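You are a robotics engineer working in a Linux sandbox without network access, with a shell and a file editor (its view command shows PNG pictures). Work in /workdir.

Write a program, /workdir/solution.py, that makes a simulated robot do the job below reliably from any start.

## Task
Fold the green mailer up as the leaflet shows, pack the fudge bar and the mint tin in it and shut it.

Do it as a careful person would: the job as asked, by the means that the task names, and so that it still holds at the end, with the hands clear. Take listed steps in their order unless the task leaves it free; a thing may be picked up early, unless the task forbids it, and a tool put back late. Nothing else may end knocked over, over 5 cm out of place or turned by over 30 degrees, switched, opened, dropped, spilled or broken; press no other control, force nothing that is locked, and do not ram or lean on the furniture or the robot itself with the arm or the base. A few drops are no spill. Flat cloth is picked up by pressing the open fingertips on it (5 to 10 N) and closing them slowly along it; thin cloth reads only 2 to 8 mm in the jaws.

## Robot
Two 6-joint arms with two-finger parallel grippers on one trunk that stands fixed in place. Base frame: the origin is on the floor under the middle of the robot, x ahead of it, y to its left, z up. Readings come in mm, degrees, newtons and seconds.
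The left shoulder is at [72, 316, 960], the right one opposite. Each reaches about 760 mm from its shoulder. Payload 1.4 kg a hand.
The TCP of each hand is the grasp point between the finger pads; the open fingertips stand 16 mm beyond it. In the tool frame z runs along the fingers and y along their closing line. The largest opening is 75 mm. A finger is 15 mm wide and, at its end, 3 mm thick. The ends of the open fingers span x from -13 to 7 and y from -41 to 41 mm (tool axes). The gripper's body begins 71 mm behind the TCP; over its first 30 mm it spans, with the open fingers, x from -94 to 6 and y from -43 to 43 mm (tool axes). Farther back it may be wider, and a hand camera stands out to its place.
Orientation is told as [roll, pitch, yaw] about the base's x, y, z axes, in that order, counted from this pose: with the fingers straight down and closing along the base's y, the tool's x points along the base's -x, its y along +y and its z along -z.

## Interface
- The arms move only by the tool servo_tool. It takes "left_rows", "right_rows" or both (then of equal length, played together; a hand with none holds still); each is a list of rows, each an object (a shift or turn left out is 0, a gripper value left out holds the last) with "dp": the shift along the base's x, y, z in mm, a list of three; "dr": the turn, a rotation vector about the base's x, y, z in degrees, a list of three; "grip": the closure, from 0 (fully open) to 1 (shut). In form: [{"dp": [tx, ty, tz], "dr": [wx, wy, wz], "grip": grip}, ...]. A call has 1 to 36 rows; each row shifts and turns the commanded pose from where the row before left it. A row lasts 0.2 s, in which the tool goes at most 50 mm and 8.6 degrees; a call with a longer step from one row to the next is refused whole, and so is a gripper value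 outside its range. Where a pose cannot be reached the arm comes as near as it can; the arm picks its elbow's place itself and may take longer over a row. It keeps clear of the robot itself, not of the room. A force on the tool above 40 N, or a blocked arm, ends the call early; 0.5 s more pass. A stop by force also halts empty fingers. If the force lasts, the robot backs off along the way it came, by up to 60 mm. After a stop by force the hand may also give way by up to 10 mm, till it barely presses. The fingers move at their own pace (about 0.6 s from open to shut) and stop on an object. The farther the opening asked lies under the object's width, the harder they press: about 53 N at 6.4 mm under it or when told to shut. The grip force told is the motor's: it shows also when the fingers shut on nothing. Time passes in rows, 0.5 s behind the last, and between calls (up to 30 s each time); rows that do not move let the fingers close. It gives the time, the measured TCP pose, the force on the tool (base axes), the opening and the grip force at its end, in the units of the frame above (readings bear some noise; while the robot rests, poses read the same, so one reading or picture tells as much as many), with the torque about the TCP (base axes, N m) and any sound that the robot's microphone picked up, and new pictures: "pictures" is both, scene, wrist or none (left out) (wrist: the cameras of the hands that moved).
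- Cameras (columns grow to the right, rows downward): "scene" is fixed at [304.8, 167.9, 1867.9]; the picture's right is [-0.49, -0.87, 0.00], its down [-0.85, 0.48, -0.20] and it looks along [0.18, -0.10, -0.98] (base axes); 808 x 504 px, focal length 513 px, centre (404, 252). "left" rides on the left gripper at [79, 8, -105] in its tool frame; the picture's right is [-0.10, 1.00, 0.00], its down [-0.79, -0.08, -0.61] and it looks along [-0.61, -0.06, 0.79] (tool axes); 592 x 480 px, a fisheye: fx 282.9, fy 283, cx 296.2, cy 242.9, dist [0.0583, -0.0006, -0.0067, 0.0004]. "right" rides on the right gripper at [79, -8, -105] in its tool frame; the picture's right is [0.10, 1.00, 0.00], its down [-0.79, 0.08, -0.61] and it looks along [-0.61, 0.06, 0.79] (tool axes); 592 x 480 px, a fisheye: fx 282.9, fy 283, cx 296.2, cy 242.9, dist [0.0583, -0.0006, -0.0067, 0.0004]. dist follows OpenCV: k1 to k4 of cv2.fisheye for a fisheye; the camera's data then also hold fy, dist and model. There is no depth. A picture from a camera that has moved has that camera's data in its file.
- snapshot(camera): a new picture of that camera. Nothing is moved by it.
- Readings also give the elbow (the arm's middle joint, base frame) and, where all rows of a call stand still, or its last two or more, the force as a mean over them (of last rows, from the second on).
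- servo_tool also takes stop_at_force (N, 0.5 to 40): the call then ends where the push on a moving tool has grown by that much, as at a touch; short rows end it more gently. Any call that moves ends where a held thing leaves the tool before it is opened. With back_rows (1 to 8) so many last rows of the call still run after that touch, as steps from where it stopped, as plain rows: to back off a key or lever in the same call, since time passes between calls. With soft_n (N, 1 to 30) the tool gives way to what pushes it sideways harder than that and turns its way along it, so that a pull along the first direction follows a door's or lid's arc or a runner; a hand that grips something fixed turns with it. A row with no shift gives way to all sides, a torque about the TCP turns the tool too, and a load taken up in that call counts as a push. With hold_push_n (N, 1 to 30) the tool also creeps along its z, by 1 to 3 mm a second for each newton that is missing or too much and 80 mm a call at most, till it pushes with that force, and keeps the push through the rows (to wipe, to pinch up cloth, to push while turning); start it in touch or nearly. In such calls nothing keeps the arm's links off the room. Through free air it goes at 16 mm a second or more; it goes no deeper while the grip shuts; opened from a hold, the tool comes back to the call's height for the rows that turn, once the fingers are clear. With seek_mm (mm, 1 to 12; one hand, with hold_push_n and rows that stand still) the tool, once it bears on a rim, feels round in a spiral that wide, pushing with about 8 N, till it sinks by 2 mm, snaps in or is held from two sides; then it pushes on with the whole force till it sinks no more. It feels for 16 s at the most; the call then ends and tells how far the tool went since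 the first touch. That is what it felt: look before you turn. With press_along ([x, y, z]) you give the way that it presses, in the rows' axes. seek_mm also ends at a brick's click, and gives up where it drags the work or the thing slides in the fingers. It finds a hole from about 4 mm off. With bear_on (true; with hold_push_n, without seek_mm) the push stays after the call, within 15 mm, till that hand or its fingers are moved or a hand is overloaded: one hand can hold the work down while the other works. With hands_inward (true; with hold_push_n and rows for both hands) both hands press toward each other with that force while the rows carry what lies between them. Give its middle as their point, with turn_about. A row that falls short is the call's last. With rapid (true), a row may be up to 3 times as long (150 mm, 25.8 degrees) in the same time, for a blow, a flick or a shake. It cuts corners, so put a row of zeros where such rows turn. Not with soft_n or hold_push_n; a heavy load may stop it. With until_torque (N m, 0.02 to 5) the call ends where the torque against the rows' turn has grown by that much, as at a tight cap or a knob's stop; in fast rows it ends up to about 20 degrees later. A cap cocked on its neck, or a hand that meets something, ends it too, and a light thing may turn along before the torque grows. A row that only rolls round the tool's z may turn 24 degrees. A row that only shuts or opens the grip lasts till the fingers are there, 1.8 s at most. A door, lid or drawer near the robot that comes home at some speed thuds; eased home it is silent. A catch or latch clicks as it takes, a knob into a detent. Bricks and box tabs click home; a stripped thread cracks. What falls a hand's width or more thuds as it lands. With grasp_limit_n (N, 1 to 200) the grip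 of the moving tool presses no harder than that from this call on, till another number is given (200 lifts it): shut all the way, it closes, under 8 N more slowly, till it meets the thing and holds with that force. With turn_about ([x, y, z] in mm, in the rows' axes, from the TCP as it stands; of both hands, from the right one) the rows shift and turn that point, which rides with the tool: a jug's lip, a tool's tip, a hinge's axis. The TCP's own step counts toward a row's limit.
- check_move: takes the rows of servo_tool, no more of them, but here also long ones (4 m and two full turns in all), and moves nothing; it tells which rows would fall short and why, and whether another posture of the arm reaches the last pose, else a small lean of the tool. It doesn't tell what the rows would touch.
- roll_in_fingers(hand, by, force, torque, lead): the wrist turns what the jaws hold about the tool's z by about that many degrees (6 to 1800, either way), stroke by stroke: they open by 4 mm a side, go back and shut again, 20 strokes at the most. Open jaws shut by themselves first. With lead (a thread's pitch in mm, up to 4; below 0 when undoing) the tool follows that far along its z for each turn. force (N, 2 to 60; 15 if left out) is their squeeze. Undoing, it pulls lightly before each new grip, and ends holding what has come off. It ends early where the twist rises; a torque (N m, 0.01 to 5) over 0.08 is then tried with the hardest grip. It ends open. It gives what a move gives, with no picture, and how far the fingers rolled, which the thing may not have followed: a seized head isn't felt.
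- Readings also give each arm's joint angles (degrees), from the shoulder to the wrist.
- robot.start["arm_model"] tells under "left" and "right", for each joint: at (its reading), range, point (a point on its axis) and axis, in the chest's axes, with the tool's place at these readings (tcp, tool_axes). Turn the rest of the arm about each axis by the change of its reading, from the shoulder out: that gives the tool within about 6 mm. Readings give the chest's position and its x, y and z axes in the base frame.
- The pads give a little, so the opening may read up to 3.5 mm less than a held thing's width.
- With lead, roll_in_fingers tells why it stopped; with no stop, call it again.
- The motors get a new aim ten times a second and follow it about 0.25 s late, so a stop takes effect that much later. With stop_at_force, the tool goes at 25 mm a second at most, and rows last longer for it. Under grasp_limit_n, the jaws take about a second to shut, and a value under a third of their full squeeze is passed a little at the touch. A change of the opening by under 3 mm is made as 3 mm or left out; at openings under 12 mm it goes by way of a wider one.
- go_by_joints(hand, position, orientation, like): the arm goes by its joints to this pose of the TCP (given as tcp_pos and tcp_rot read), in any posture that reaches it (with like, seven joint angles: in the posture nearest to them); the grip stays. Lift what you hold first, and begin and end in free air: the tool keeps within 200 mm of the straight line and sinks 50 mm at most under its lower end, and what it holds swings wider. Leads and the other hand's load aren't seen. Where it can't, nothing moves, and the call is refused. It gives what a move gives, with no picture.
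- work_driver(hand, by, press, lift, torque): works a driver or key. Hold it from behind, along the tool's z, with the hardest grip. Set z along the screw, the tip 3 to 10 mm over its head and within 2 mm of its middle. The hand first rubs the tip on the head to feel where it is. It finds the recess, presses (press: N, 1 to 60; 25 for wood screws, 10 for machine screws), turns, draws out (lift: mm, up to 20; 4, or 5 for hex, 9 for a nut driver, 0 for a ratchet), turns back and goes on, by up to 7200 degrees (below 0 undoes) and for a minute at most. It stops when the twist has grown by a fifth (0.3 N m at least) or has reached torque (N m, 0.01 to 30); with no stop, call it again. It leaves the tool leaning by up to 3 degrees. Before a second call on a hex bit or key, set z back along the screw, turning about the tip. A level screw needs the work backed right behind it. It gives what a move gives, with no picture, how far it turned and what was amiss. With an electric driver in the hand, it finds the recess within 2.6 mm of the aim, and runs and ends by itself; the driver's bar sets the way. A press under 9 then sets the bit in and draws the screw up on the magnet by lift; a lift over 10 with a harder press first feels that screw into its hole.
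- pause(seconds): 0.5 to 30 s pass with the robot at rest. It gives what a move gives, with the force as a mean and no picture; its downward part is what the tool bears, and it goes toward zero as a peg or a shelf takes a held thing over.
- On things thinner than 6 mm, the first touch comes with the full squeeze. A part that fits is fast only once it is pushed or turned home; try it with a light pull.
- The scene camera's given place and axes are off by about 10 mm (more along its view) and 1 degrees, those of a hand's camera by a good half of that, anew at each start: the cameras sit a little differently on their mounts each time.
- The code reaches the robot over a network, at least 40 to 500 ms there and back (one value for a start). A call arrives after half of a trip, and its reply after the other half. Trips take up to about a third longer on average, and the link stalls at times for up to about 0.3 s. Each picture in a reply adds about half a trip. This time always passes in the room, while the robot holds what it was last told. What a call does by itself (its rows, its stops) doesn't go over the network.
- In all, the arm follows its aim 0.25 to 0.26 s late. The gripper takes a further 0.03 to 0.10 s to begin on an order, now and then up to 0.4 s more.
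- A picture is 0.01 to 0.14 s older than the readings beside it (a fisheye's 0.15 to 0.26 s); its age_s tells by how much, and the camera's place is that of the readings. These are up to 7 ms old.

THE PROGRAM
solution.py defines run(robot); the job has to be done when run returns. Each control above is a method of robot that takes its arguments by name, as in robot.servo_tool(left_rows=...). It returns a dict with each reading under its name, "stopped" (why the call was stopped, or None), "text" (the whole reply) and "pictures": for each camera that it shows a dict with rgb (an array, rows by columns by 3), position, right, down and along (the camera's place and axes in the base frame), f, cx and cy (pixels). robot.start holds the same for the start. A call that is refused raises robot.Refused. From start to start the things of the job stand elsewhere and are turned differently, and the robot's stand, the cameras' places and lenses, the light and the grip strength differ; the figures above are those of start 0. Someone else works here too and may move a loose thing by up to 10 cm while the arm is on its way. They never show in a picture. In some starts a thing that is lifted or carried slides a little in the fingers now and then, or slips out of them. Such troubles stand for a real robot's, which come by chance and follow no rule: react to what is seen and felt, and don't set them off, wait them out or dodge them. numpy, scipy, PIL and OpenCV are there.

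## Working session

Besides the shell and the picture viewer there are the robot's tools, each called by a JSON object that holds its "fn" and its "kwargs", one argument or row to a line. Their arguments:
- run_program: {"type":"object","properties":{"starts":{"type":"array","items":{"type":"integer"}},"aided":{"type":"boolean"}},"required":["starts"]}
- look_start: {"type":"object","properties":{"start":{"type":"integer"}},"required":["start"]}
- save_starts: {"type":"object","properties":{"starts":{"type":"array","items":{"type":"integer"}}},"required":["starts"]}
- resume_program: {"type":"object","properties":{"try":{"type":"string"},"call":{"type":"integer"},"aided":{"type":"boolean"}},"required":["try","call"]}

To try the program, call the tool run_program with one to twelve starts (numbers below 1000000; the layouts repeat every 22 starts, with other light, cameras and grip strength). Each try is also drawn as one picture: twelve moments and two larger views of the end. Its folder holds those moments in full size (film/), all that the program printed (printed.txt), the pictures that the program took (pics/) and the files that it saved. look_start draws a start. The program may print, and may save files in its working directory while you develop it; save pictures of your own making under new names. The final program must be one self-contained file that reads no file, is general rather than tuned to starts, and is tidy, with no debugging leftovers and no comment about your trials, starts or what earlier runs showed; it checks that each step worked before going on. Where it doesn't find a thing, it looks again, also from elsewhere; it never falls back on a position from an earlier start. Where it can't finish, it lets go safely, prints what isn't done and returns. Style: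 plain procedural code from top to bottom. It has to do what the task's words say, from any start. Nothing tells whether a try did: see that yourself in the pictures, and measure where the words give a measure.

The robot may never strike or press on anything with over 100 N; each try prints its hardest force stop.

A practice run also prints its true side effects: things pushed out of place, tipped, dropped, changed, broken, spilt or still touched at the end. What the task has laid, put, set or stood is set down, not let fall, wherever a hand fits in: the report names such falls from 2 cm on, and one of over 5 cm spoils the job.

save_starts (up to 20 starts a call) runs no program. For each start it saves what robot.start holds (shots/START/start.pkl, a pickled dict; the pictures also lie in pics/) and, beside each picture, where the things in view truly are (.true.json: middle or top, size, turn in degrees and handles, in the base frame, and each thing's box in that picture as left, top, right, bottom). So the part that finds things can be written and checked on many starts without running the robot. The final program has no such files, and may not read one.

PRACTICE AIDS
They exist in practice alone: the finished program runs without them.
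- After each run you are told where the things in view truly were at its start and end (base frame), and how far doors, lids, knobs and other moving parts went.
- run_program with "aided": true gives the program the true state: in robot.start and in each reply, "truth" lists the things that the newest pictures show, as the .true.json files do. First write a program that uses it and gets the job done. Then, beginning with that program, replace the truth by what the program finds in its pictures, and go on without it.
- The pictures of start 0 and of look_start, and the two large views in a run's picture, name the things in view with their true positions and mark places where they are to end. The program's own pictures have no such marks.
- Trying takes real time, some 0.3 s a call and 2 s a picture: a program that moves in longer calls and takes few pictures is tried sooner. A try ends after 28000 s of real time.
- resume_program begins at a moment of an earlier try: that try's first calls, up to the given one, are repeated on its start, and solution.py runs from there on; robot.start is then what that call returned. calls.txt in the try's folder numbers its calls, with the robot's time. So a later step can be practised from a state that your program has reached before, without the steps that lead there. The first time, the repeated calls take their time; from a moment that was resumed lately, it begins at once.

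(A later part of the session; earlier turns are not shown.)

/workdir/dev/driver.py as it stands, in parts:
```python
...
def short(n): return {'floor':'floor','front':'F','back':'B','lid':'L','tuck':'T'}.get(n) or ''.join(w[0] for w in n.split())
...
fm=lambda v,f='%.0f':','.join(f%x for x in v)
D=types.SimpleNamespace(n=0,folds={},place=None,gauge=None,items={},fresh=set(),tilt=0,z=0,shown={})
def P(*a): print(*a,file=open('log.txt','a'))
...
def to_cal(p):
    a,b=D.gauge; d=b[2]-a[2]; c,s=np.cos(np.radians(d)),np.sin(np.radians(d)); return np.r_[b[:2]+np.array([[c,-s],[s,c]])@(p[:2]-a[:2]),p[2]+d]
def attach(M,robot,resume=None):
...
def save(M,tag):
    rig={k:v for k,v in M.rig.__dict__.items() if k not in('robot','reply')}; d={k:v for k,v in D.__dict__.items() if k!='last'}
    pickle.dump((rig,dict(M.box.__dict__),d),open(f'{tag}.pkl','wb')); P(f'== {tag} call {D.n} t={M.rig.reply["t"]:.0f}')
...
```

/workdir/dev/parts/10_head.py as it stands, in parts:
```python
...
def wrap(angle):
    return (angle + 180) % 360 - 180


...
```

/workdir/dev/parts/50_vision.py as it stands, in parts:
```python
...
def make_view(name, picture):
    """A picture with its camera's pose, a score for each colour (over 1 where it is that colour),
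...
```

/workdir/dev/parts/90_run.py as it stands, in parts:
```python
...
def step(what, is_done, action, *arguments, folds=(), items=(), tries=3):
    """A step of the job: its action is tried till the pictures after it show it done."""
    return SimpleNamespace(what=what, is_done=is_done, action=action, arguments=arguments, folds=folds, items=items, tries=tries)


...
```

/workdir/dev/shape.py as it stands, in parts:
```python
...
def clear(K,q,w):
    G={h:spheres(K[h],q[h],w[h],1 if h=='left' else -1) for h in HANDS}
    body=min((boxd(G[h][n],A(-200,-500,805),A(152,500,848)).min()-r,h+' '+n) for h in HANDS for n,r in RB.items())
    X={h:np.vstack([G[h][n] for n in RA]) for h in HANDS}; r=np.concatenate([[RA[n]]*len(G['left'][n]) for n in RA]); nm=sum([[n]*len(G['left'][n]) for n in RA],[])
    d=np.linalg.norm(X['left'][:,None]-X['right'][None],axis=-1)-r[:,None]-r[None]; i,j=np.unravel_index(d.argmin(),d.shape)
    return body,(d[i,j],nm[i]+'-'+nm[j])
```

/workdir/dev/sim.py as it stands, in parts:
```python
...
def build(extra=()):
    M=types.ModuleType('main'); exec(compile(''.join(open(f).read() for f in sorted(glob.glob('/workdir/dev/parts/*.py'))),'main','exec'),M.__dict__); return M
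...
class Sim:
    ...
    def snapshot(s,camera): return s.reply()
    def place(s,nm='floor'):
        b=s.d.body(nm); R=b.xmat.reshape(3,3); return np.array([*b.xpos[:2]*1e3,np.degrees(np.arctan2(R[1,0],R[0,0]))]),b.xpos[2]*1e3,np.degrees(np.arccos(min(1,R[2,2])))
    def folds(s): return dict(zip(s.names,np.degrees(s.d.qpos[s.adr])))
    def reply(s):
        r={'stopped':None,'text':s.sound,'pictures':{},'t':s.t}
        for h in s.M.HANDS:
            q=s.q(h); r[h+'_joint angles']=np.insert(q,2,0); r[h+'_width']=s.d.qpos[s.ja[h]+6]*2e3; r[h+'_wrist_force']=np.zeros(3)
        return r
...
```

```bash
cd /workdir; cat dev/parts/65_slide.py dev/parts/70_walls.py dev/parts/72_ears.py
```

```text
# ---------------------------------------------------------------- laying the blank out

MIDDLE = vec(0, 55, 0)
PRESS_POINTS = [(s * u, v) for s in (-1, 1) for u, v in
                ((190, 0), (125, 0), (110, -88), (110, 88), (55, -88), (45, 250), (95, 185), (40, 175), (0, 0))]


def placed(place, points):
    return points @ yawed(place[2]).T + vec(place[0], place[1], 0)


def way_between(start, goal, steps):
    """Places on the way from start to goal at which the mailer keeps off the leaflet."""
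    rim = mailer_points((0, 0, 0), box.folds, "rim")
    places = []
    for share in np.linspace(0, 1, steps + 1):
        yaw = start[2] + share * wrap(goal[2] - start[2])
        middle = (1 - share) * placed(start, MIDDLE) + share * placed(goal, MIDDLE)
        place = vec(*(middle - yawed(yaw) @ MIDDLE)[:2], yaw)
        place[0] -= max(0, placed(place, rim)[:, 0].max() - rig.table.far + 20) * min(1, 5 * share)
        places.append(place)
    return places


def plan_stroke(way, force):
    """Two fingertips' stops that press on the flat blank, as far apart as can be, and take it along the way."""
    options = {hand: [] for hand in HANDS}
    for u, v in PRESS_POINTS:
        path = np.array([placed(place, vec(u, v, CARD)) for place in way])
        for hand in HANDS:
            axes = tool_axes(0, SIDE[hand] * 20)
            if path[:, 0].min() > rig.table.near + 15:
                stops = hold_stops(path[0], axes, force)
                stops += [stop(stops[1][0] + b - path[0], axes, 0, 0.6 * force * unit(b - a + 1e-6) - vec(0, 0, force))
                          for a, b in zip(path, path[1:])]
                track, room = planned(hand, stops[:3] + stops[4::4] + stops[-1:])
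                if room > 8:
                    options[hand].append((path[0], stops, track))
    pairs = [(left, right) for left in options["left"] for right in options["right"]]
    for left, right in sorted(pairs, key=lambda pair: -np.linalg.norm(pair[0][0] - pair[1][0])):
        if left[0][1] > right[0][1] + 60 and all(
                self_clearance("left", left[2][i * (len(left[2]) - 1) // 4][0], 0, right[2][i * (len(right[2]) - 1) // 4][0]) > 12
                for i in range(5)):
            return {"left": left[1], "right": right[1]}
    return None


def move_both(stops, speed=80, turn=32, hold=0.0):
    tracks = {hand: straight_track(hand, stops[hand], speed, turn) for hand in stops}
    if None in tracks.values():
        raise Failed("a hand can't reach its path")
    count = max(len(track) for track in tracks.values())
    return play({hand: [track[(i + 1) * len(track) // count - 1 if i >= count // len(track) else 0] for i in range(count)]
                 + track[-1:] * round(hold / 0.2) for hand, track in tracks.items()})


def is_at(goal, distance, turn):
    return (abs(wrap(goal[2] - box.place[2])) < turn
            and np.linalg.norm(placed(goal, MIDDLE) - placed(box.place, MIDDLE)) < distance)


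def sideways_place():
    """Where the blank lies with its lid toward one hand and its front wall toward the other."""
    x = np.clip(400, rig.table.near + 95, rig.table.near + 180)
    return vec(x, 35, 180) if cos(box.place[2]) < -0.5 else vec(x, -35, 0)


def slide_blank():
    """Slide and turn the flat blank by one stroke toward its sideways place, under two fingertips."""
    goal = sideways_place()
    turn, distance = abs(wrap(goal[2] - box.place[2])), np.linalg.norm(placed(goal, MIDDLE) - placed(box.place, MIDDLE))
    beyond = box.place + 1.2 * vec(*(goal - box.place)[:2], wrap(goal[2] - box.place[2]))
    way = way_between(box.place, beyond, int(turn / 3.5 + distance / 12) + 2)
    for count in (14, 10, 7, 4):
        stops = plan_stroke(way[:count + 1], 6)
        if stops:
            break
    else:
        raise Failed("the hands can't reach the blank")
    for hand in sorted(HANDS, key=lambda hand: -self_clearance(hand, posture(hand, stops[hand][0]), 0)):
        travel(hand, stops[hand][0], hold=0)
    move_both({hand: stops[hand][1:3] for hand in HANDS}, 60)
    move_both({hand: stops[hand][3:] for hand in HANDS}, 90)
    move_both({hand: [stop(*pose_now(hand)), stop(pose_now(hand)[0] + vec(0, 0, 40), stops[hand][0][1])] for hand in HANDS}, 150)
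    box.place = way[:count + 1][-2]


# ---------------------------------------------------------------- the front and back walls

def hands_by_side():
    """The hands on the front's side and on the lid's side, and the u of the line along which both work."""
    lid_left = cos(box.place[2]) > 0
    return ("right", "left", -25) if lid_left else ("left", "right", 25)


def across(hand, u, v, toward, back=0.0):
    """Stops in the plane across the crease at v; `toward` is 1 for the lid's side and -1 for the front's."""
    return flap_frame(on_box(u, v, 0), box.place[2] + 90 * toward, SIDE[hand], back)


def holding(hand, u, v, lean, back=0.0, force=18):
    """Stops that press on the flat card with the wrist leaning to the hand's own side."""
    return hold_stops(on_box(u, v, CARD), tool_axes(wrap(4 * box.place[2]) / 4, SIDE[hand] * lean, back), force)


def rock_floor_up():
    """Hold the back wall down and lift the front edge, so that the back crease keeps the blank off the table."""
    front, back, u = hands_by_side()
    hold_down(back, holding(back, u, 105, 25, force=20))
    lift_edge(front, lift_stops(across(front, u, FLOOR_V, -1), FRONT_EDGE + FLOOR_V, 30))


def start_front_wall():
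    rock_floor_up()
    front, back, u = hands_by_side()
    at = across(front, u, -FLOOR_V, -1)
    move(front, [at(WALL + 20, 30, 50, 0), at(WALL + 14, 5, 50, 0), at(WALL - 15, 4, 50, 0)], 100)
    let_up(back)
    stops = holding(back, u, 12, 20)
    move(back, stops[:1])
    move(back, stops[1:], 50)
    work(front, [pushing(at, a, 47, 6) for a in (25, 50)], 100, hold=0.6)
    work(front, [at(80, 25, 50, 0), at(80, 70, 50, 0)], 100)
    let_up(back, 50)
    box.folds.update(front=28, back=10)


def fold_back_wall():
    front, back, u = hands_by_side()
    at, length = across(back, u, FLOOR_V, 1), TUCK_EDGE - FLOOR_V
    travel(back, at(length + 20, 40, 50, 0))
    hold = holding(front, u, -35, 51, force=22)
    hold_down(front, hold)
    move(back, [at(length + 14, 5, 50, 0), at(length - 16, 5, 50, 0)])
    work(back, [pushing(at, a, 212, 1.5) for a in (15, 30, 45, 60, 75, 90)], 180, hold=1.2)
    work(back, [pushing(at, a, 212, 0, tilt) for a, tilt in ((70, 50), (50, 52), (32, 60))] + [at(150, 45, 68, 0)], 200)
    work(back, [pushing(at, 45, 52, 0, 68)], 120)
    swing(back, [pushing(at, a, 53, 7, 78 - a / 5) for a in (60, 78, 96, 112, 126, 139)])
    forward = on_box(0, -1, 0) - on_box(0, 0, 0)
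    bear_down(back, 4 * forward - vec(0, 0, 13))
    aside = stop(hold[1][0] + vec(0, 0, 8) - 175 * hold[1][1][:, 2], hold[1][1])
    move(front, [hold[1], aside], 150)
    for wait in (0.4, 0.4, 7):
        bear_down(back, 5 * forward - vec(0, 0, 21), wait)
    move(back, [pushing(at, 140, 48, 0, 48, 6), pushing(at, 130, 48, 0, 50, 2)], 60)
    move(front, [stop(hold[1][0] + vec(0, 0, 10), hold[1][1]), hold[2]], 120)
    work(back, [pushing(at, a, 48, 0, 60) for a in (115, 98, 80)] + [at(70, 60, 50, 0)], 100)
    at = across(back, u, FLOOR_V, 1, 45)
    work(back, [at(70, 255, 10, 0), at(-65, 255, 5, 0), at(-65, 208, 5, 0)], 200, 40)
    work(back, [at(30, 208, 5, 0)], 100, hold=0.4)
    work(back, [at(-55, 190, 5, 0)], 100)
    let_up(front, 50)
    box.folds["back"] = 80


def fold_front_wall():
    front, back, u = hands_by_side()
    at = across(front, -0.7 * u, -FLOOR_V, -1)
    travel(front, at(WALL + 25, 55, 58, 0))
    hold_down(back, holding(back, 1.1 * u, 12, 3, 17))
    move(front, [at(WALL + 14, 4, 58, 0), at(WALL - 15, 4, 58, 0)], 100)
    swing(front, [pushing(at, a, 49, 7, 56 + a / 16) for a in (25, 45, 63, 81, 98, 113, 127)])
    work(front, [pushing(at, 141, 49, 10, 64, 2)], 60, hold=5)
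    work(front, [pushing(at, a, 47, 0, 58) for a in (120, 95, 70)] + [at(75, 60, 50, 0)], 100)
    let_up(back, 80)
    box.folds["front"] = 80


def turn_box():
    """Take the mailer by its front wall and turn that toward the robot."""
    _, hand, u = hands_by_side()
    angle, goal = box.folds["front"] + 6, facing_place()

    def grasp(place, height, above=0.0):
        axes = tool_axes(place[2] + 90 + 90 * SIDE[hand], SIDE[hand] * (angle - 90), 24)
        return stop(placed(place, vec(1.6 * u, -FLOOR_V - 38 * cos(angle), 38 * sin(angle) + height)) - above * axes[:, 2], axes)

    travel(hand, stop(*grasp(box.place, 0, 42)[:2], 50))
    move(hand, [grasp(box.place, 0)], 100)
    grip_card(hand, 15)
    way = [box.place + share * vec(*(goal - box.place)[:2], wrap(goal[2] - box.place[2])) for share in np.linspace(0, 1, 9)]
    move(hand, [grasp(place, 3) for place in way] + [grasp(goal, 0)], 100, 40)
    set_opening(hand, 50)
    move(hand, [grasp(goal, 0, 45)], 100)
    box.place = goal


# ---------------------------------------------------------------- the ears and the side walls

def facing_place():
    """Where the mailer stands with its front wall toward the robot."""
    return vec(max(392, rig.table.near + 68), 0, -90)


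def bearing(name, point, folds, axes, force=0.0, gap=4.0):
    """The stop at which shut fingers bear on the outside of a panel, at a point of the flat blank, with these folds."""
    turn, origin = panel_frames(box.place, {**box.folds, **folds})[name]
    return stop(turn @ vec(*point, -gap) + origin, axes, 0, force * turn[:, 2])


def box_axes(hand, lean, back, heading=0.0):
    """Tool axes for the mailer with its lid away from the robot; lean and heading count toward the hand's own side."""
    return tool_axes(box.place[2] + 90 - SIDE[hand] * heading, SIDE[hand] * lean, back)


def on_front_wall(hand, angle=90.0, height=0.0, down=0.0, above=0.0):
    """The stop at which a hand, leaning to its own side, has the middle of the front wall between its fingers."""
    axes = box_axes(hand, angle - 90, 48, -90)
    along = yawed(box.place[2]) @ vec(0, -cos(angle), sin(angle))
    return stop(on_box(SIDE[hand] * 5, -FLOOR_V, 1.5 + height) + (28 + above) * along, axes, None, (0, 0, -down))


def grip_front_wall(hand):
    """Take the front wall, stand it upright, and hold the mailer down by it."""
    angle = box.folds["front"]
    travel(hand, stop(*on_front_wall(hand, angle, above=60)[:2], 40))
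    move(hand, [on_front_wall(hand, angle)], hold=0.2)
    grip_card(hand, 25)
    if not is_at(facing_place(), 12, 4):
        move(hand, [on_front_wall(hand, angle, 3)])
        box.place = facing_place()
        move(hand, [on_front_wall(hand, angle, 3)], 60, 20)
    move(hand, [on_front_wall(hand, angle, down=6), on_front_wall(hand, down=12)], 60)
    box.folds["front"] = 90


def release_front_wall(hand):
    move(hand, [on_front_wall(hand)])
    set_opening(hand, 36)
    move(hand, [on_front_wall(hand, above=65)], 120)


def fold_ear(hand, end):
    """Sweep an ear round as far as it goes and hold it there, so that it stays at about a right angle."""
    name, s = f"{hand} {end} ear", SIDE[hand]
    if end == "back":
        point, approach = (s * (EAR_U + 38), FLOOR_V + 18), [on_box(s * 168, 98, 45), on_box(s * 122, 96, 20)]
        tools = (45, 4, 0), (48, -8, 16), (53, -10, 26), (55, -9, 28), (57, -6, 28), (58, -3, 29), (58, 0, 32)
    else:
        point, approach = (s * (EAR_U + 38), -FLOOR_V - 26), [on_box(s * 165, -100, 70), on_box(s * 128, -92, 26)]
        tools = (35, 5), (35, 5), (35, 10), (35, 15), (30, 20), (25, 22), (22, 22)
    axes = [box_axes(hand, *tool) for tool in tools]
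    travel(hand, stop(approach[0], axes[0], 0))
    move(hand, [stop(approach[1], axes[0])], 100)
    work(hand, [bearing(name, point, {name: a}, tool, 2.5) for a, tool in zip((0, 25, 50, 75, 100, 120), axes)], 100)
    work(hand, [bearing(name, point, {name: 153 if end == "back" else 135}, axes[-1], 3)], 60, hold=4)
    work(hand, [bearing(name, point, {name: a}, axes[4]) for a in (110, 80, 55)], 100)
    box.folds[name] = 92


def stand_back_wall(hand):
    """Push the lid from behind, by its wing, till the back wall's ears stand on the floor."""
    s, axes = SIDE[hand], box_axes(hand, 58, 8)

    def behind(u, angle):
        return bearing(hand + " wing", (s * u, 185), {"back": angle, "lid": 0, hand + " wing": 0}, axes, gap=7)

    travel(hand, stop(*behind(172, 60)[:2], 0))
    move(hand, [behind(110, 60), behind(110, 80)], 100)
    move(hand, [behind(110, 100)], 50, hold=0.6)
    move(hand, [behind(110, 86), behind(172, 86)], 100)
    box.folds["back"] = 91


def astride(hand, u, height, opening=None, down=0.0, v=12):
    """The stop at which a hand has its side's doubled wall between the fingers."""
    return stop(on_box(SIDE[hand] * u, v, height), box_axes(hand, 0, 42), opening, (0, 0, -down))


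def roll_side_wall(hand):
    """Raise the outer wall, and roll the inner wall over the ears and down into the mailer."""
    s, holder = SIDE[hand], OTHER[hand]

    def crank(outer, roll, radius, v, lean, back, force, opening=0):
        folds = {hand + " outer": outer, hand + " top": roll / 2, hand + " inner": roll / 2}
        position, axes, _, push = bearing(hand + " inner", (s * (163 + radius), v), folds, box_axes(hand, lean, back), force, 3)
        return stop(position - s * axes[:, 1] * opening / 2, axes, opening, push)

    low = box_axes(hand, 50, 0)
    travel(hand, stop(on_box(s * (SIDE_EDGE + 20), -25, 35), low, 0))
    move(holder, [on_front_wall(holder, 90), on_front_wall(holder, 90, 20)], 60)
    move(hand, [stop(on_box(s * (SIDE_EDGE + 14), -25, 5), low), stop(on_box(s * (SIDE_EDGE - 9), -25, 5), low)])
    move(holder, [on_front_wall(holder), on_front_wall(holder, down=12)], 60)
    work(hand, [crank(a, 0, 44, v, 50, back, 2) for a, v, back in ((15, -15, 0), (35, -8, 8), (55, 0, 18), (75, 6, 28), (92, 10, 36))], 130)
    work(hand, [crank(92, roll, 40, 12, lean, 42, 5, opening) for roll, lean, opening in ((25, 35, 0), (45, 18, 0), (65, 5, 30), (80, 0, 66))], 80)
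    work(hand, [astride(hand, 85, 62, 66, 6), astride(hand, 85, 42, 58, 8), astride(hand, 85, 24, 46, 4)], 60, hold=0.4)
    work(hand, [astride(hand, 87, 20, 32, 2), astride(hand, 90, 20, 16)], 20)


def seat_tabs(hand):
    """Pinch the doubled wall, rising so that its tabs ride over the floor; then press it home with the palm."""
    heard = set_opening(hand, 0, 0.4, grasp_limit_n=20)
    heard += move(hand, [astride(hand, 90, 32)], 20, hold=0.4)
    set_opening(hand, 20, 0.4)
    move(hand, [astride(hand, 90, 28)])
    heard += set_opening(hand, 0, 1.6, grasp_limit_n=6)
    heard += move(hand, [astride(hand, 90, 7, down=7, v=24)], 30)
    heard += move(hand, [astride(hand, 90, 8, down=22, v=24)], 40, hold=0.8)
    move(hand, [astride(hand, 90, 12, v=20)], 60)
    set_opening(hand, 36)
    move(hand, [astride(hand, 90, 30), astride(hand, 90, 95, v=-15)], 120)
    return "click" in heard


def fold_ears(hand):
    grip_front_wall(OTHER[hand])
    for end in ("back", "front"):
        if box.folds[f"{hand} {end} ear"] < 70:
            fold_ear(hand, end)
    rest(hand)
    release_front_wall(OTHER[hand])


def is_rolled(hand):
    return box.folds[hand + " outer"] > 78 and box.folds[hand + " top"] + box.folds[hand + " inner"] > 150


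def fold_side_wall(hand):
    rolled = is_rolled(hand)
    grip_front_wall(OTHER[hand])
    if rolled:
        travel(hand, astride(hand, 90, 95, 36, v=-15))
        move(hand, [astride(hand, 90, 30), astride(hand, 90, 20, 16)], 60)
    else:
        if not box.latched:
            stand_back_wall(hand)
        roll_side_wall(hand)
    box.folds.update({f"{hand} {part}": 90 for part in ("outer", "top", "inner", "front ear", "back ear")})
    if seat_tabs(hand):
        box.latched.add(hand)
    rest(hand)
    release_front_wall(OTHER[hand])
```

```bash
cd /workdir; cat dev/parts/75_items.py dev/parts/78_lid.py dev/parts/90_run.py dev/driver.py
```

```text
# ---------------------------------------------------------------- the fudge bar and the mint tin

SQUEEZE = {"fudge bar": 5, "mint tin": 10}
PACKING_TILT = 35


def on_item(place, back, height=0.0, opening=None):
    """The stop at which a hand has an item between its fingers, with the hand's bulge along the item."""
    return stop(placed(place, vec(back / 12, 0, 4 + back / 12 + height)), tool_axes(place[2], 0, back), opening)


def plan_carry(place, way, backs):
    """The hand, the turn and the tilt with which an item at `place` can be carried along the way, or None."""
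    options = []
    for hand in HANDS:
        for back in backs:
            for turn in (0, 180):
                start = place + vec(0, 0, turn)
                stops = [on_item(start, back, 50, 70), on_item(start, back)]
                stops += [on_item(point, back, height) for point, height in [(start, 16)] + way]
                options.append((min(planned(hand, stops)[1], 50) - abs(back - 25) / 10, hand, turn, back))
    room, *choice = max(options)
    return choice if room > 8 else None


def carry(name, way, backs):
    """Pick an item up, and set it down at the end of the way, a list of (place, height)."""
    choice = plan_carry(rig.items[name], way, backs)
    if choice is None:
        raise Failed(f"no hand can take the {name}")
    hand, turn, back = choice
    start = rig.items[name] + vec(0, 0, turn)
    travel(hand, on_item(start, back, 50, 70), hold=0.4)
    seen = fit_item(name, take_views(hand))
    change = None if seen is None else vec(*(seen - start)[:2], wrap(2 * (seen[2] - start[2])) / 2)
    if change is None or np.linalg.norm(change) > 16:
        raise Failed(f"the {name} is no longer where it was")
    start = start + change / 2
    move(hand, [on_item(start, back, 30), on_item(start, back)], 60, hold=0.2)
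    set_opening(hand, 0, 2, grasp_limit_n=SQUEEZE[name])
    if not 42 < width_now(hand) < 54:
        raise Failed(f"the {hand} hand hasn't got the {name}")
    goal, floor = way[-1]
    move(hand, [on_item(place, back, height) for place, height in [(start, 16)] + way[:-1]], 130, 40)
    move(hand, [on_item(goal, back, floor + 14)], 70, hold=0.2)
    move(hand, [stop(*on_item(goal, back, floor)[:3], (0, 0, -2))], 30, hold=0.2)
    set_opening(hand, 55)
    move(hand, [on_item(goal, back, way[-2][1] + 20)], 80)
    rig.items[name] = goal


def room_beside_work(name, place):
    """How far an item at this place keeps from where the blank and the hands will move."""
    points = item_points(name, place)[:, :2]
    way = np.vstack([mailer_points(step, box.folds)[::3, :2] for step in way_between(box.place, sideways_place(), 8)])
    return min(least_distance(points, np.full(len(points), 15), way, 0), np.abs(points[:, 1]).min() - 372)


def is_aside(name):
    place = rig.items[name]
    return room_beside_work(name, place) > 0 and bool(
        plan_carry(place, [(vec(400, np.sign(place[1]) * 170, 0), 16)], [PACKING_TILT]))


def put_aside(name):
    """Move an item to the end of the table on its side, clear of the work."""
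    table, place = rig.table, rig.items[name]
    side, end = (1, table.left) if place[1] > 0 else (-1, -table.right)
    spots = [vec(x + max(350, table.near + 62), side * min(y, end - 36), 0) for y in (440, 500) for x in (0, 60, 120)]
    for spot in sorted(spots, key=lambda spot: -min(room_beside_work(name, spot), 25) // 5):
        if plan_carry(place, [(spot, 0)], (0, 18, 35, 48)):
            break
    carry(name, [(spot, 16), (spot, 0)], (0, 18, 35, 48))


def pack(name):
    """Lay an item on the mailer's floor, beside the other one if that is in already."""
    def across_box(place):
        return ((place - box.place) @ yawed(box.place[2]))[0]

    side, floor = np.sign(across_box(rig.items[name])), CARD
    beside = vec(*on_box(side * 165, 4, 0)[:2], box.place[2] + 90)
    for other, place in rig.items.items():
        if other != name and in_mailer(place):
            side = -np.sign(across_box(place))
            if min(-side * across_box(point) for point in item_points(other, place)) < -4:
                floor += ITEMS[other][2]
    goal = vec(*on_box(side * 31.5, 4, 0)[:2], beside[2])
    carry(name, [(beside, 16), (beside, 82), (goal, 82), (goal, floor)], [PACKING_TILT])


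# ---------------------------------------------------------------- the wings, the tuck and the lid

CREASE_MOMENT = 290.0


def from_side(hand, tilt, turn=0.0):
    """Tool axes with the jaws closing along v, the wrist tilted to the hand's own side and turned toward the front."""
    return rotation(yawed(box.place[2])[:, 0] * turn) @ box_axes(hand, 0, tilt, -90)


def front_finger(hand, point, axes, opening, force=(0, 0, 0)):
    """The stop at which the fingertip on the front's side is at the point."""
    return stop(point - SIDE[hand] * axes[:, 1] * opening / 2, axes, opening, force)


def on_panel(name, point, folds):
    """Where a point of the flat blank is with these folds, and the way that its panel's inside faces."""
    turn, origin = panel_frames(box.place, {**box.folds, **folds})[name]
    return turn @ vec(*point) + origin, turn[:, 2]


def lid_lean():
    return box.folds["back"] + box.folds["lid"] - 90


def on_tuck(hand, angle, opening=None, down=0.0, away=0.0, rock=0.0):
    """The stop at which a hand has the tuck, bent by `angle`, between its fingers, with the mailer rocked back by `rock`."""
    axes, edge = from_side(hand, 46, lid_lean() + angle - rock), on_box(0, FLOOR_V + 1.5, 0)
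    rocked = rotation(-rock * yawed(box.place[2])[:, 0])
    point = edge + rocked @ (on_panel("tuck", (SIDE[hand] * 18, TUCK_V + 22, 1.5), {"tuck": angle})[0] - edge)
    return stop(point - away * axes[:, 2], axes, opening, -down * rocked[:, 2])


def grip_tuck(hand):
    """Take the tuck, and hold the lid and the mailer under it down by it."""
    travel(hand, on_tuck(hand, box.folds["tuck"], 50, away=80))
    move(hand, [on_tuck(hand, box.folds["tuck"])], hold=0.2)
    grip_card(hand, 25)
    move(hand, [on_tuck(hand, box.folds["tuck"], down=7)], 60)


def release_tuck(hand):
    move(hand, [on_tuck(hand, box.folds["tuck"])])
    set_opening(hand, 40)
    move(hand, [on_tuck(hand, box.folds["tuck"], away=80)], 100)


def fold_wing(hand):
    """Sweep a wing round with one finger and pinch it flat to the lid, so that it stays at over a right angle."""
    name, s, axes = hand + " wing", SIDE[hand], from_side(hand, 62, lid_lean())

    def sweeping(angle, force, radius=44, gap=3):
        point, inward = on_panel(name, (s * (WING_U + radius), LID_V + 60, -gap), {name: angle})
        return front_finger(hand, point, axes, 62, force * inward)

    def astride_lid(u, opening):
        return stop(on_panel("lid", (s * u, LID_V + 60, 3), {})[0], axes, opening)

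    grip_tuck(OTHER[hand])
    travel(hand, sweeping(0, 0, 85, 25))
    move(hand, [sweeping(0, 0, 44, 22)], 100)
    swing(hand, [sweeping(a, 4, gap=6 - a / 30) for a in (15, 38, 60, 82, 104, 124, 142)])
    work(hand, [astride_lid(44, 30)], 50)
    set_opening(hand, 0, 4, grasp_limit_n=14)
    set_opening(hand, 72)
    move(hand, [astride_lid(150, 72)], 100)
    box.folds[name] = 100
    rest(hand)
    release_tuck(OTHER[hand])


def clawing(hand, lid, tuck, opening, lid_moment=0.0, tuck_moment=0.0, gap=2):
    """The stop at which the front fingertip bears on the tuck, with the other one behind the lid."""
    folds, crease_axis = {"lid": lid, "tuck": tuck}, yawed(box.place[2])[:, 0]
    point = on_panel("tuck", (SIDE[hand] * 5, TUCK_V + 40, -gap), folds)[0]
    levers = [np.cross(crease_axis, point - on_panel("lid", (0, v, 1.5), folds)[0]) for v in (LID_V, TUCK_V)]
    force = np.linalg.solve(levers + [crease_axis], vec(lid_moment, tuck_moment, 0))
    return front_finger(hand, point, from_side(hand, 66, max(-15, lid - 35)), opening, force)


def crease_tuck(hand):
    """Bend the held tuck forward; where the wrist goes no farther, rock the mailer back on its edge."""
    grip_tuck(hand)
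    move(hand, [on_tuck(hand, angle - lid_lean(), down=7, rock=rock) for angle, rock in (
        (25, 0), (50, 0), (74, 0), (86, 7), (97, 14), (108, 22)) if angle > box.folds["tuck"]], 60, hold=4)
    move(hand, [on_tuck(hand, angle - lid_lean(), down=6, rock=rock) for angle, rock in ((92, 14), (78, 7), (64, 0))], 50)
    box.folds["tuck"] = 62
    release_tuck(hand)


def shut_lid(hand):
    """Lead the pinched tuck in behind the front wall, and press the lid home."""
    def leading(lid, opening=None):
        position, axes, _, _ = clawing(hand, lid, 110, 43)
        return stop(position, axes, opening, (0, 0, -CREASE_MOMENT / (88 * sin(max(lid, 20) + 11))))

    def pressing(lid, turn, down):
        axes = from_side(hand, 60, turn)
        return stop(on_panel("lid", (0, TUCK_V - 34, -2), {"lid": lid})[0] + SIDE[hand] * 31 * axes[:, 1], axes, 62, (0, 0, -down))

    start = box.folds["tuck"]
    travel(hand, clawing(hand, 0, start, 62, gap=35))
    move(hand, [clawing(hand, 0, start, 62, gap=7)], 50)
    swing(hand, [clawing(hand, lid, tuck, 62, lid_moment, moment, 7) for lid, tuck, lid_moment, moment in (
        (4, start + 3, 90, 90), (6, 78, 130, 130), (8, 93, 130, 180), (10, 108, 160, 230))], 60)
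    move(hand, [leading(12, 46)], 50)
    set_opening(hand, 0, 1.2, grasp_limit_n=13)
    for lid in (30, 45, 56, 65):
        move(hand, [leading(lid)], 50)
    set_opening(hand, 62, 0.4)
    move(hand, [pressing(73, 15, 4)], 60)
    move(hand, [pressing(80, 0, 5), pressing(90, 0, 12)], 30, hold=1)
    move(hand, [pressing(90, 0, 0)])
    let_up(hand, 80)
    box.folds.update(lid=90, tuck=90)


# ---------------------------------------------------------------- the job

def survey():
    """Calibrate the hands on the flat blank, and find the table and the items."""
    map_table(calibrate())
    locate()
    locate_items(*ITEMS)


def step(what, is_done, action, *arguments, folds=(), items=(), tries=3):
    """A step of the job: its action is tried till the pictures after it show it done."""
    return SimpleNamespace(what=what, is_done=is_done, action=action, arguments=arguments, folds=folds, items=items, tries=tries)


def folded(angle, *names):
    return lambda: all(box.folds[name] > angle for name in names)


def job():
    ears = {hand: (hand + " back ear", hand + " front ear") for hand in HANDS}
    walls = ("front", "back", "lid") + ears["left"] + ears["right"]
    steps = [step(f"putting the {name} aside", lambda name=name: is_aside(name), put_aside, name, items=[name])
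             for name in ITEMS]
    steps += [
        step("laying the blank out", lambda: is_at(sideways_place(), 22, 6), slide_blank, items=ITEMS, tries=12),
        *steps,
        step("starting the front wall", lambda: box.folds["front"] > 14 and box.folds["back"] > 3, start_front_wall,
             folds=walls[:2]),
        step("folding the back wall up", folded(60, "back"), fold_back_wall, folds=walls),
        step("folding the front wall up", folded(66, "front"), fold_front_wall, folds=walls),
        step("turning the mailer", lambda: is_at(facing_place(), 45, 14), turn_box, folds=walls)]
    steps += [step(f"folding the {hand} ears in", folded(70, *ears[hand]), fold_ears, hand, folds=walls) for hand in HANDS]
    steps += [step(f"rolling the {hand} wall in", lambda hand=hand: is_rolled(hand) and hand in box.latched, fold_side_wall,
                   hand, folds=("front", "back", "lid", hand + " outer", hand + " inner")) for hand in HANDS[::-1]]
    steps += [step(f"packing the {name}", lambda name=name: in_mailer(rig.items[name]), pack, name,
                   folds=["lid"], items=ITEMS, tries=5) for name in ITEMS]
    steps += [step(f"folding the {hand} wing", folded(84, hand + " wing"), fold_wing, hand,
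                   folds=("lid", "tuck", hand + " wing")) for hand in HANDS[::-1]]
    return steps + [
        step("folding the tuck", folded(52, "tuck"), crease_tuck, "right", folds=("lid", "tuck")),
        step("shutting the lid", folded(84, "lid"), shut_lid, "right", folds=("lid", "tuck"))]


def carry_out(step):
    for _ in range(step.tries):
        if step.is_done():
            return
        try:
            step.action(*step.arguments)
        except Failed as trouble:
            print(f"While {step.what}: {trouble}.")
            withdraw()
        locate(*step.folds)
        locate_items(*step.items)
    if not step.is_done():
        raise Failed(f"{step.what} didn't work")


def run(robot):
    get_ready(robot)
    steps = job()
    try:
        survey()
        while steps:
            carry_out(steps[0])
            steps.pop(0)
        print("The mailer is folded, packed and shut.")
    except Failed as trouble:
        withdraw()
        print(f"Stopped: {trouble}. Not done:", ", ".join(step.what for step in steps))
"""dev harness: builds the program from parts, logs every call with the truth, saves state for resume"""
import sys,os,glob,types,pickle,time,traceback; import numpy as np, cv2
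np.set_printoptions(precision=1,suppress=True,linewidth=200)
def source(): return ''.join(open(f).read() for f in sorted(glob.glob('/workdir/dev/parts/*.py')))
def build():
    M=types.ModuleType('main'); src=source(); exec(compile(src,'main','exec'),M.__dict__); M._src=src; return M
def short(n): return {'floor':'floor','front':'F','back':'B','lid':'L','tuck':'T'}.get(n) or ''.join(w[0] for w in n.split())
NAME={'front wall':'front','back wall':'back','lid':'lid','tuck':'tuck','tuck flap':'tuck','lid tuck':'tuck'}
for h in('left','right'): NAME.update({f'{h} front ear':f'{h} front ear',f'{h} back ear':f'{h} back ear',f'{h} lid wing':f'{h} wing',f'{h} outer wall':f'{h} outer',f'{h} wall top':f'{h} top',f'{h} inner wall':f'{h} inner'})
fm=lambda v,f='%.0f':','.join(f%x for x in v)
D=types.SimpleNamespace(n=0,folds={},place=None,gauge=None,items={},fresh=set(),tilt=0,z=0,shown={})
def P(*a): print(*a,file=open('log.txt','a'))
def note(r):
    D.fresh=set()
    for t in r.get('truth') or []:
        n=t['name']
        if n=='green mailer': D.place=np.array([*t['centre'][:2],t['yaw']],float); D.tilt=t['tilt']; D.z=t['centre'][2]-741; D.fresh.add('floor')
        elif 'now' in t and n.startswith('green mailer'):
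            k=NAME.get(n[13:],n[13:]); D.folds[k]=t['now']; D.fresh.add(k)
        elif n in('fudge bar','mint tin'): D.items[n]=np.array([*t['centre'][:2],t['yaw'],t['centre'][2]-749,t['tilt']],float)
class Wrap:
    def __init__(s,robot): s.r=robot; s.start=robot.start; s.Refused=robot.Refused
    def __getattr__(s,k):
        f=getattr(s.r,k)
        def call(**kw):
            r=f(**kw); D.n+=1; note(r); D.last=r; return r
        return call
def to_cal(p):
    a,b=D.gauge; d=b[2]-a[2]; c,s=np.cos(np.radians(d)),np.sin(np.radians(d)); return np.r_[b[:2]+np.array([[c,-s],[s,c]])@(p[:2]-a[:2]),p[2]+d]
def attach(M,robot,resume=None):
    note(robot.start); W=Wrap(robot); open('program.py','w').write(M._src)
    if resume:
        rig,box,d=pickle.load(open(resume,'rb')); M.rig.__dict__.update(rig); M.box.__dict__.update(box); D.__dict__.update(d); note(robot.start); M.rig.robot=W; M.rig.reply=robot.start
    play=M.play
    def logged(tracks,**k):
        fr=sys._getframe(1)
        while fr.f_code.co_name in('move','travel','set_opening','rest','work','hold_down','let_up','move_both','swing','bear_down'): fr=fr.f_back
        try: r=play(tracks,**k)
        finally:
            Y=M.yawed(M.box.place[2]); R=M.rig.reply
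            ch=[f'{short(n)}={a:.0f}' for n,a in D.folds.items() if abs(a-D.shown.get(n,0))>1.5]; D.shown.update({n:a for n,a in D.folds.items() if abs(a-D.shown.get(n,0))>1.5})
            pl=fm(D.place)+('/z%.0f,t%.0f'%(D.z,D.tilt) if D.tilt or D.z else '') if D.place is not None else ''
            if pl!=D.shown.get('pl'): ch.insert(0,'box'+pl); D.shown['pl']=pl
            for n,p in D.items.items():
                if fm(p)!=D.shown.get(n): ch.append(n[:4]+fm(p)); D.shown[n]=fm(p)
            P('%d %s:%d'%(D.n,fr.f_code.co_name,fr.f_lineno),*['%s @%s e%s F%s w%.0f'%(h[0],fm((M.pose_now(h)[0]-M.on_box(0,0,0))@Y),fm((M.pose_now(h)[0]-M.aimed_pose(h)[0])@Y),fm(np.array(R[h+'_wrist_force'])@Y),M.width_now(h)) for h in tracks],*ch,(R['stopped'] or '')[:80],*[l[:110] for l in R['text'].split('\n') if l.strip() and not l.startswith(('t:','left_','right_','chest','left joints','right joints','truth','stopped'))][:3])
        return r
    M.play=logged; return W
def save(M,tag):
    rig={k:v for k,v in M.rig.__dict__.items() if k not in('robot','reply')}; d={k:v for k,v in D.__dict__.items() if k!='last'}
    pickle.dump((rig,dict(M.box.__dict__),d),open(f'{tag}.pkl','wb')); P(f'== {tag} call {D.n} t={M.rig.reply["t"]:.0f}')
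def use_truth(M):
    def locate(*a,**k):
        M.box.place=to_cal(D.place); M.box.folds.update({n:a for n,a in D.folds.items() if n in M.PANELS})
        M.rig.items={n:to_cal(p) for n,p in D.items.items()}
    M.locate=locate; locate()
def snap(M,tag,*cams):
    for c in cams:
        r=M.rig.robot.snapshot(camera=c); cv2.imwrite(f'{tag}_{c}.png',r['pictures'][c]['rgb'][...,::-1])
def begin(robot,G,resume=None,truth=True):
    M=build(); W=attach(M,robot,resume and f'/workdir/runs/{resume}.pkl')
    if not resume:
        M.get_ready(W); views=M.calibrate(); M.map_table(views); pickle.dump(views,open('views.pkl','wb'))
        if D.place is not None: D.gauge=(D.place.copy(),M.box.place.copy())
        P('gauge',D.gauge,len(views),M.rig.table)
        for h,a in M.rig.arms.items(): P(h,a.offsets,a.shift,a.tip_shift,a.camera[0]-a.mount[0])
    if truth: use_truth(M)
    if not resume: save(M,'cal')
    G.update({k:v for k,v in M.__dict__.items() if k[0]!='_' and k!='run'}); return M
def offline(state,G):
    M=build(); rig,box,d=pickle.load(open(f'/workdir/runs/{state}.pkl','rb')); M.rig.__dict__.update(rig); M.box.__dict__.update(box); D.__dict__.update(d)
    G.update({k:v for k,v in M.__dict__.items() if k[0]!='_' and k!='run'}); return M
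```

```bash
cd /workdir; ls runs/053_start4 runs/053_start4/pics | head -40; head -5 runs/020_start4/calls.txt; ls runs/020_start4/pics | head -12; cat dev/kin.py; cat /tmp/s.py | head -60; df -h /workdir | tail -1; du -sh runs
```

```text
runs/053_start4:
calls.txt
d_left.png
d_right.png
d_scene.png
film
film.png
lid.pkl
log.txt
pics
printed.txt
program.py
solution.py

runs/053_start4/pics:
358_right.json
358_right.png
359_left.json
359_left.png
360_scene.json
360_scene.png
1 2.2 s servo_tool
2 3.9 s servo_tool
3 4.5 s snapshot
4 5.3 s snapshot
5 6.1 s snapshot
000_left.json
000_left.png
000_right.json
000_right.png
000_scene.json
000_scene.png
003_scene.json
003_scene.png
004_left.json
004_left.png
005_right.json
005_right.png
"""kinematic dry run: reach, joint margin and guard clearance of stage functions"""
import sys; sys.path.insert(0,'/workdir/dev')
import pickle,types,numpy as np
from driver import build
def make(place,folds={},n=4):
    M=build(); st=pickle.load(open(f'/workdir/shots/{n}/start.pkl','rb')); M.get_ready(types.SimpleNamespace(start=st)); M.rig.fixtures=np.zeros((0,3))
    M.box.place=np.array(place,float); M.box.folds.update(folds); M.rig.reply=dict(st); M.worst={}
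    def play(tracks,**k):
        fr=sys._getframe(1)
        while fr.f_code.co_name in('move','travel','set_opening','rest','work','hold_down','let_up','move_both','lift_edge','swing','bear_down'): fr=fr.f_back
        for i in range(max(map(len,tracks.values()))):
            for h,t in tracks.items():
                a=M.rig.arms[h]; a.posture,a.opening,a.force=t[min(i,len(t)-1)]; a.aim=M.leaning_in(a,a.posture,a.force)
                M.rig.reply[h+'_joint angles']=np.insert(a.posture,2,0); M.rig.reply[h+'_width']=a.opening
            for h in tracks:
                a=M.rig.arms[h]; w=M.worst.setdefault(fr.f_code.co_name,[99,0,99,0])
                jm,sc=M.joint_margin(a,a.aim),M.self_clearance(h,a.aim,a.opening)
                if jm<w[0]: w[:2]=jm,'%s%d'%(h[0],np.argmin(np.minimum(a.aim-a.limits[:,0],a.limits[:,1]-a.aim))+1)
                if sc<w[2]: w[2:]=sc,fr.f_lineno
        return ''
    M.play=play; M.locate=lambda *a,**k:None
    for h in M.HANDS: a=M.rig.arms[h]; a.aim=a.posture=M.posture(h,M.rest_pose(h))
    return M
def attempt(M,f,*a):
    M.worst={}
    try: f(*a)
    except M.Failed as e:
        tb=e.__traceback__; L=[]
        while tb: L.append(tb.tb_lineno); tb=tb.tb_next
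        return 'FAIL%s'%L[1:3]
    return ' '.join('j%.0f%s/g%.0f'%(w[0],w[1],w[2]) for w in M.worst.values())
import sys; sys.path.insert(0,'/workdir/dev')
from sim import *
M=build()
F={'front':90,'back':90,'tuck':0,'left wing':101,'right wing':101,**{f'{h} {n}':90 for h in('left','right') for n in('front ear','back ear','outer','top','inner')}}
S=Sim(M,4,(420,0,-90),F,{'fudge bar':[426,32,0,3],'mint tin':[426,-32,0,3]},mu=float(sys.argv[1])); setup(M,S,shots=True); S.views=[(-170,12,600,0,0,90)]
for h in M.HANDS: M.rest(h)
S.frames=[]; M.locate()
try: M.grip_tuck('right'); S.frames=[]; M.crease_tuck('right'); M.release_tuck('right'); M.locate(); M.shut_lid('right')
finally: S.save('/tmp/s.png',5)
/dev/vda        252G  2.6G   79G   4% /
1021M	runs
```

```bash
cd /workdir; python3 -c "
import sys; sys.path.insert(0,'dev'); import driver; M=driver.build(); print('ok')"; python3 -m pyflakes --version; cat dev/dry.py | head -50; python3 -c "
import json; print(json.dumps(json.load(open('/workdir/shots/0/pics/000_scene.true.json')))[:3000])"
```

```text
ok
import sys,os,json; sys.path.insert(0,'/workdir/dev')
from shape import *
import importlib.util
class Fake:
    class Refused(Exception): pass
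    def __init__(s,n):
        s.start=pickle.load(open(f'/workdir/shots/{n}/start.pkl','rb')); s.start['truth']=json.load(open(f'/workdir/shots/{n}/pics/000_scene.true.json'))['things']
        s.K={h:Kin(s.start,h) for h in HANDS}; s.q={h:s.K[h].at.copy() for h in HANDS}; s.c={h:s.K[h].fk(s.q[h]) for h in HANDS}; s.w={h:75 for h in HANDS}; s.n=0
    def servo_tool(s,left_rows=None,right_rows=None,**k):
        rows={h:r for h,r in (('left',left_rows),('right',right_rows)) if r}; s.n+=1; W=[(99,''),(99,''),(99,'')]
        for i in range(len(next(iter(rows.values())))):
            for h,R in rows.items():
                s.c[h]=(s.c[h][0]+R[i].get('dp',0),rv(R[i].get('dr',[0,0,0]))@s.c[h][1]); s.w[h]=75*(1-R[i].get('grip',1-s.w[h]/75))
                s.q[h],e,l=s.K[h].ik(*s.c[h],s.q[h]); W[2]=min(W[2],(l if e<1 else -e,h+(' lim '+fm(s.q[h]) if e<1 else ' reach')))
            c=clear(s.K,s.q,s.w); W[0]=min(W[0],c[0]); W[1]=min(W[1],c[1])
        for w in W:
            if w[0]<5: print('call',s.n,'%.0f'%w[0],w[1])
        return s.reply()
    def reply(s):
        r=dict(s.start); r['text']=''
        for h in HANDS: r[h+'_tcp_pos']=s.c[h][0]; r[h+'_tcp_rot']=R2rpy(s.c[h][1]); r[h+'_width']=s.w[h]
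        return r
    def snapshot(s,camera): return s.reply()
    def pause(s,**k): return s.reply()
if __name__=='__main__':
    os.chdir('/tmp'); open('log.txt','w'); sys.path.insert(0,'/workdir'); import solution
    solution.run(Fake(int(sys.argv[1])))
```

```bash
cd /workdir; cat >> dev/driver.py <<'EOF'

# ---- full-flow harness
def truth_now(M):
    if D.gauge is None or D.place is None: return None
    return dict(place=to_cal(D.place),folds=dict(D.folds),items={n:to_cal(p) for n,p in D.items.items()},raw={n:p.copy() for n,p in D.items.items()})
def main(robot,resume=None,first=None,last=None,cheat=False,hook=None):
    M=build(); W=attach(M,robot,resume and f'/workdir/runs/{resume}.pkl'); os.makedirs('looks',exist_ok=True)
    def say(*a,**k): P('PRINT',*a); print(*a,**k)
    M.print=say
    take,shots=M.take_views,[]
    def take_views(*names):
        out=[]
        for name in names:
            pic=M.rig.robot.snapshot(camera=name)['pictures'][name]; v=M.make_view(name,pic); out.append(v)
            shots.append(dict(name=name,pic={k:x for k,x in pic.items() if k!='rgb'},png=cv2.imencode('.png',pic['rgb'])[1],reply={k:x for k,x in M.rig.reply.items() if k not in('pictures','text','truth')}))
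        return out
    M.take_views=take_views
    def state(): return pickle.dumps(({k:v for k,v in M.rig.__dict__.items() if k not in('robot','reply')},dict(M.box.__dict__)))
    def watched(fname,report):
        f=getattr(M,fname)
        def g(*a):
            shots.clear(); before=state(); t=time.process_time(); err=None
            try: return f(*a)
            except M.Failed as e: err=e; raise
            finally:
                if shots:
                    T=truth_now(M); pickle.dump(dict(fn=fname,args=a,before=before,shots=list(shots),truth=T),open('looks/%04d.pkl'%D.n,'wb'))
                    P('%d %s n=%d cpu%.0f'%(D.n,fname.upper(),len(shots),time.process_time()-t),report(T,a),err or '')
                    if cheat and T and fname!='calibrate':
                        M.box.place=T['place']; M.box.folds.update({n:x for n,x in T['folds'].items() if n in M.PANELS}); M.rig.items.update(T['items'])
        setattr(M,fname,g)
    def rep_box(T,a):
        s=fm(M.box.place)+(' err '+fm(np.r_[(M.box.place-T['place'])[:2],M.wrap(M.box.place[2]-T['place'][2])],'%.1f') if T else '')
        return s+' '+' '.join('%s=%.0f'%(short(n),M.box.folds[n])+('/%.0f'%T['folds'].get(n,-99) if T else '') for n in a)
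    def rep_items(T,a):
        return ' '.join(n[:4]+' '+fm(p)+(' err '+fm(np.r_[(p-T['items'][n])[:2],M.wrap(2*(p[2]-T['items'][n][2]))/2],'%.1f') if T and n in T['items'] else '') for n,p in M.rig.items.items())
    watched('locate',rep_box); watched('locate_items',rep_items)
    cal=M.calibrate
    def calibrate():
        views=cal()
        if D.place is not None: D.gauge=(D.place.copy(),M.box.place.copy())
        P('gauge',D.gauge,len(views))
        for h,a in M.rig.arms.items(): P(h,a.offsets,a.shift,a.tip_shift,a.camera[0]-a.mount[0])
        return views
    M.calibrate=calibrate; watched('calibrate',lambda T,a:'')
    fit=M.fit_mailer
    def fit_mailer(*a):
        r=fit(*a); P('  share %.2f'%r[2],a[2]); return r
    M.fit_mailer=fit_mailer
    job,carry=M.job,M.carry_out; count=[first or 0]
    M.job=lambda:job()[first or 0:last]
    def carry_out(step):
        if count[0]==0 and not resume: P(M.rig.table); save(M,'s00')
        P('--',count[0],step.what); n=D.n; carry(step); count[0]+=1
        if D.n!=n: save(M,'s%02d'%count[0])
    M.carry_out=carry_out
    if resume:
        M.get_ready=lambda r:None; M.survey=lambda:None
        M.box.__dict__.setdefault('latched',set())
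        for a in M.rig.arms.values(): a.__dict__.setdefault('astray',False)
    if hook: hook(M)
    try: M.run(W)
    except Exception: P(traceback.format_exc()); raise
    finally: P('END call %d t=%.0f'%(D.n,M.rig.reply['t']),' '.join('%s=%.0f'%(short(n),a) for n,a in D.folds.items()))
    return M
EOF
cat > solution.py <<'EOF'
import sys; sys.path.insert(0,'/workdir/dev')
import driver
def run(robot):
    driver.main(robot)
EOF
cat > /tmp/k1.py <<'EOF'
import sys; sys.path.insert(0,'/workdir/dev')
import json,numpy as np,types,time
from kin import make,attempt
import driver
near={}
for n in map(int,sys.argv[1:]):
    T=json.load(open(f'/workdir/shots/{n}/pics/000_scene.true.json'))['things']
    for c in('left','right'): T+=json.load(open(f'/workdir/shots/{n}/pics/000_{c}.true.json'))['things']
    T={t['name']:t for t in T}
    print(n,{k:(T[k]['centre'][:2],T[k]['yaw']) for k in('green mailer','fudge bar','mint tin') if k in T},[k for k in T if 'table' in k or 'leaf' in k])
EOF
python3 /tmp/k1.py $(seq 0 19)
```

```text
0 {'green mailer': ([486.0, 256.0], -158.0), 'fudge bar': ([556.0, 480.0], -37.0), 'mint tin': ([545.0, -157.0], 26.0)} []
1 {'green mailer': ([363.0, 119.0], -176.0), 'fudge bar': ([277.0, 330.0], 164.0), 'mint tin': ([360.0, -280.0], -88.0)} []
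2 {'green mailer': ([416.0, 110.0], -80.0), 'fudge bar': ([475.0, 385.0], 67.0), 'mint tin': ([527.0, -181.0], 31.0)} []
3 {'green mailer': ([312.0, 98.0], -96.0), 'fudge bar': ([442.0, 396.0], -150.0), 'mint tin': ([320.0, -225.0], -97.0)} []
4 {'green mailer': ([424.0, 114.0], 94.0), 'fudge bar': ([496.0, 361.0], 72.0), 'mint tin': ([425.0, -365.0], 31.0)} []
5 {'green mailer': ([343.0, -16.0], -84.0), 'fudge bar': ([443.0, 392.0], 143.0), 'mint tin': ([378.0, -335.0], -107.0)} []
6 {'green mailer': ([447.0, 123.0], -145.0), 'fudge bar': ([330.0, 312.0], -75.0), 'mint tin': ([332.0, -123.0], 11.0)} []
7 {'green mailer': ([488.0, -33.0], -56.0), 'fudge bar': ([431.0, 329.0], -3.0), 'mint tin': ([452.0, -339.0], 124.0)} []
8 {'green mailer': ([483.0, -111.0], -1.0), 'fudge bar': ([448.0, 249.0], -77.0), 'mint tin': ([318.0, -384.0], -94.0)} []
9 {'green mailer': ([367.0, 81.0], -103.0), 'fudge bar': ([523.0, 551.0], 43.0), 'mint tin': ([565.0, -138.0], 36.0)} []
10 {'green mailer': ([370.0, 43.0], -87.0), 'fudge bar': ([411.0, 405.0], 73.0), 'mint tin': ([389.0, -255.0], -39.0)} []
11 {'green mailer': ([420.0, -54.0], -97.0), 'fudge bar': ([311.0, 246.0], 164.0), 'mint tin': ([428.0, -488.0], -123.0)} []
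12 {'green mailer': ([454.0, 126.0], -92.0), 'fudge bar': ([542.0, 503.0], -158.0), 'mint tin': ([392.0, -195.0], -7.0)} []
13 {'green mailer': ([401.0, 46.0], -73.0), 'fudge bar': ([503.0, 413.0], 114.0), 'mint tin': ([412.0, -285.0], 178.0)} []
14 {'green mailer': ([328.0, -155.0], -65.0), 'fudge bar': ([308.0, 233.0], 3.0), 'mint tin': ([522.0, -315.0], 23.0)} []
15 {'green mailer': ([419.0, 20.0], -61.0), 'fudge bar': ([399.0, 317.0], 122.0), 'mint tin': ([565.0, -313.0], 69.0)} []
16 {'green mailer': ([505.0, -84.0], 6.0), 'fudge bar': ([380.0, 235.0], -153.0), 'mint tin': ([563.0, -403.0], -148.0)} []
17 {'green mailer': ([447.0, 124.0], -66.0), 'fudge bar': ([381.0, 483.0], 41.0), 'mint tin': ([389.0, -149.0], 63.0)} []
18 {'green mailer': ([416.0, 43.0], -22.0), 'fudge bar': ([490.0, 452.0], 18.0), 'mint tin': ([320.0, -186.0], -49.0)} []
19 {'green mailer': ([354.0, -18.0], -86.0), 'fudge bar': ([378.0, 290.0], 132.0), 'mint tin': ([559.0, -205.0], 85.0)} []
```

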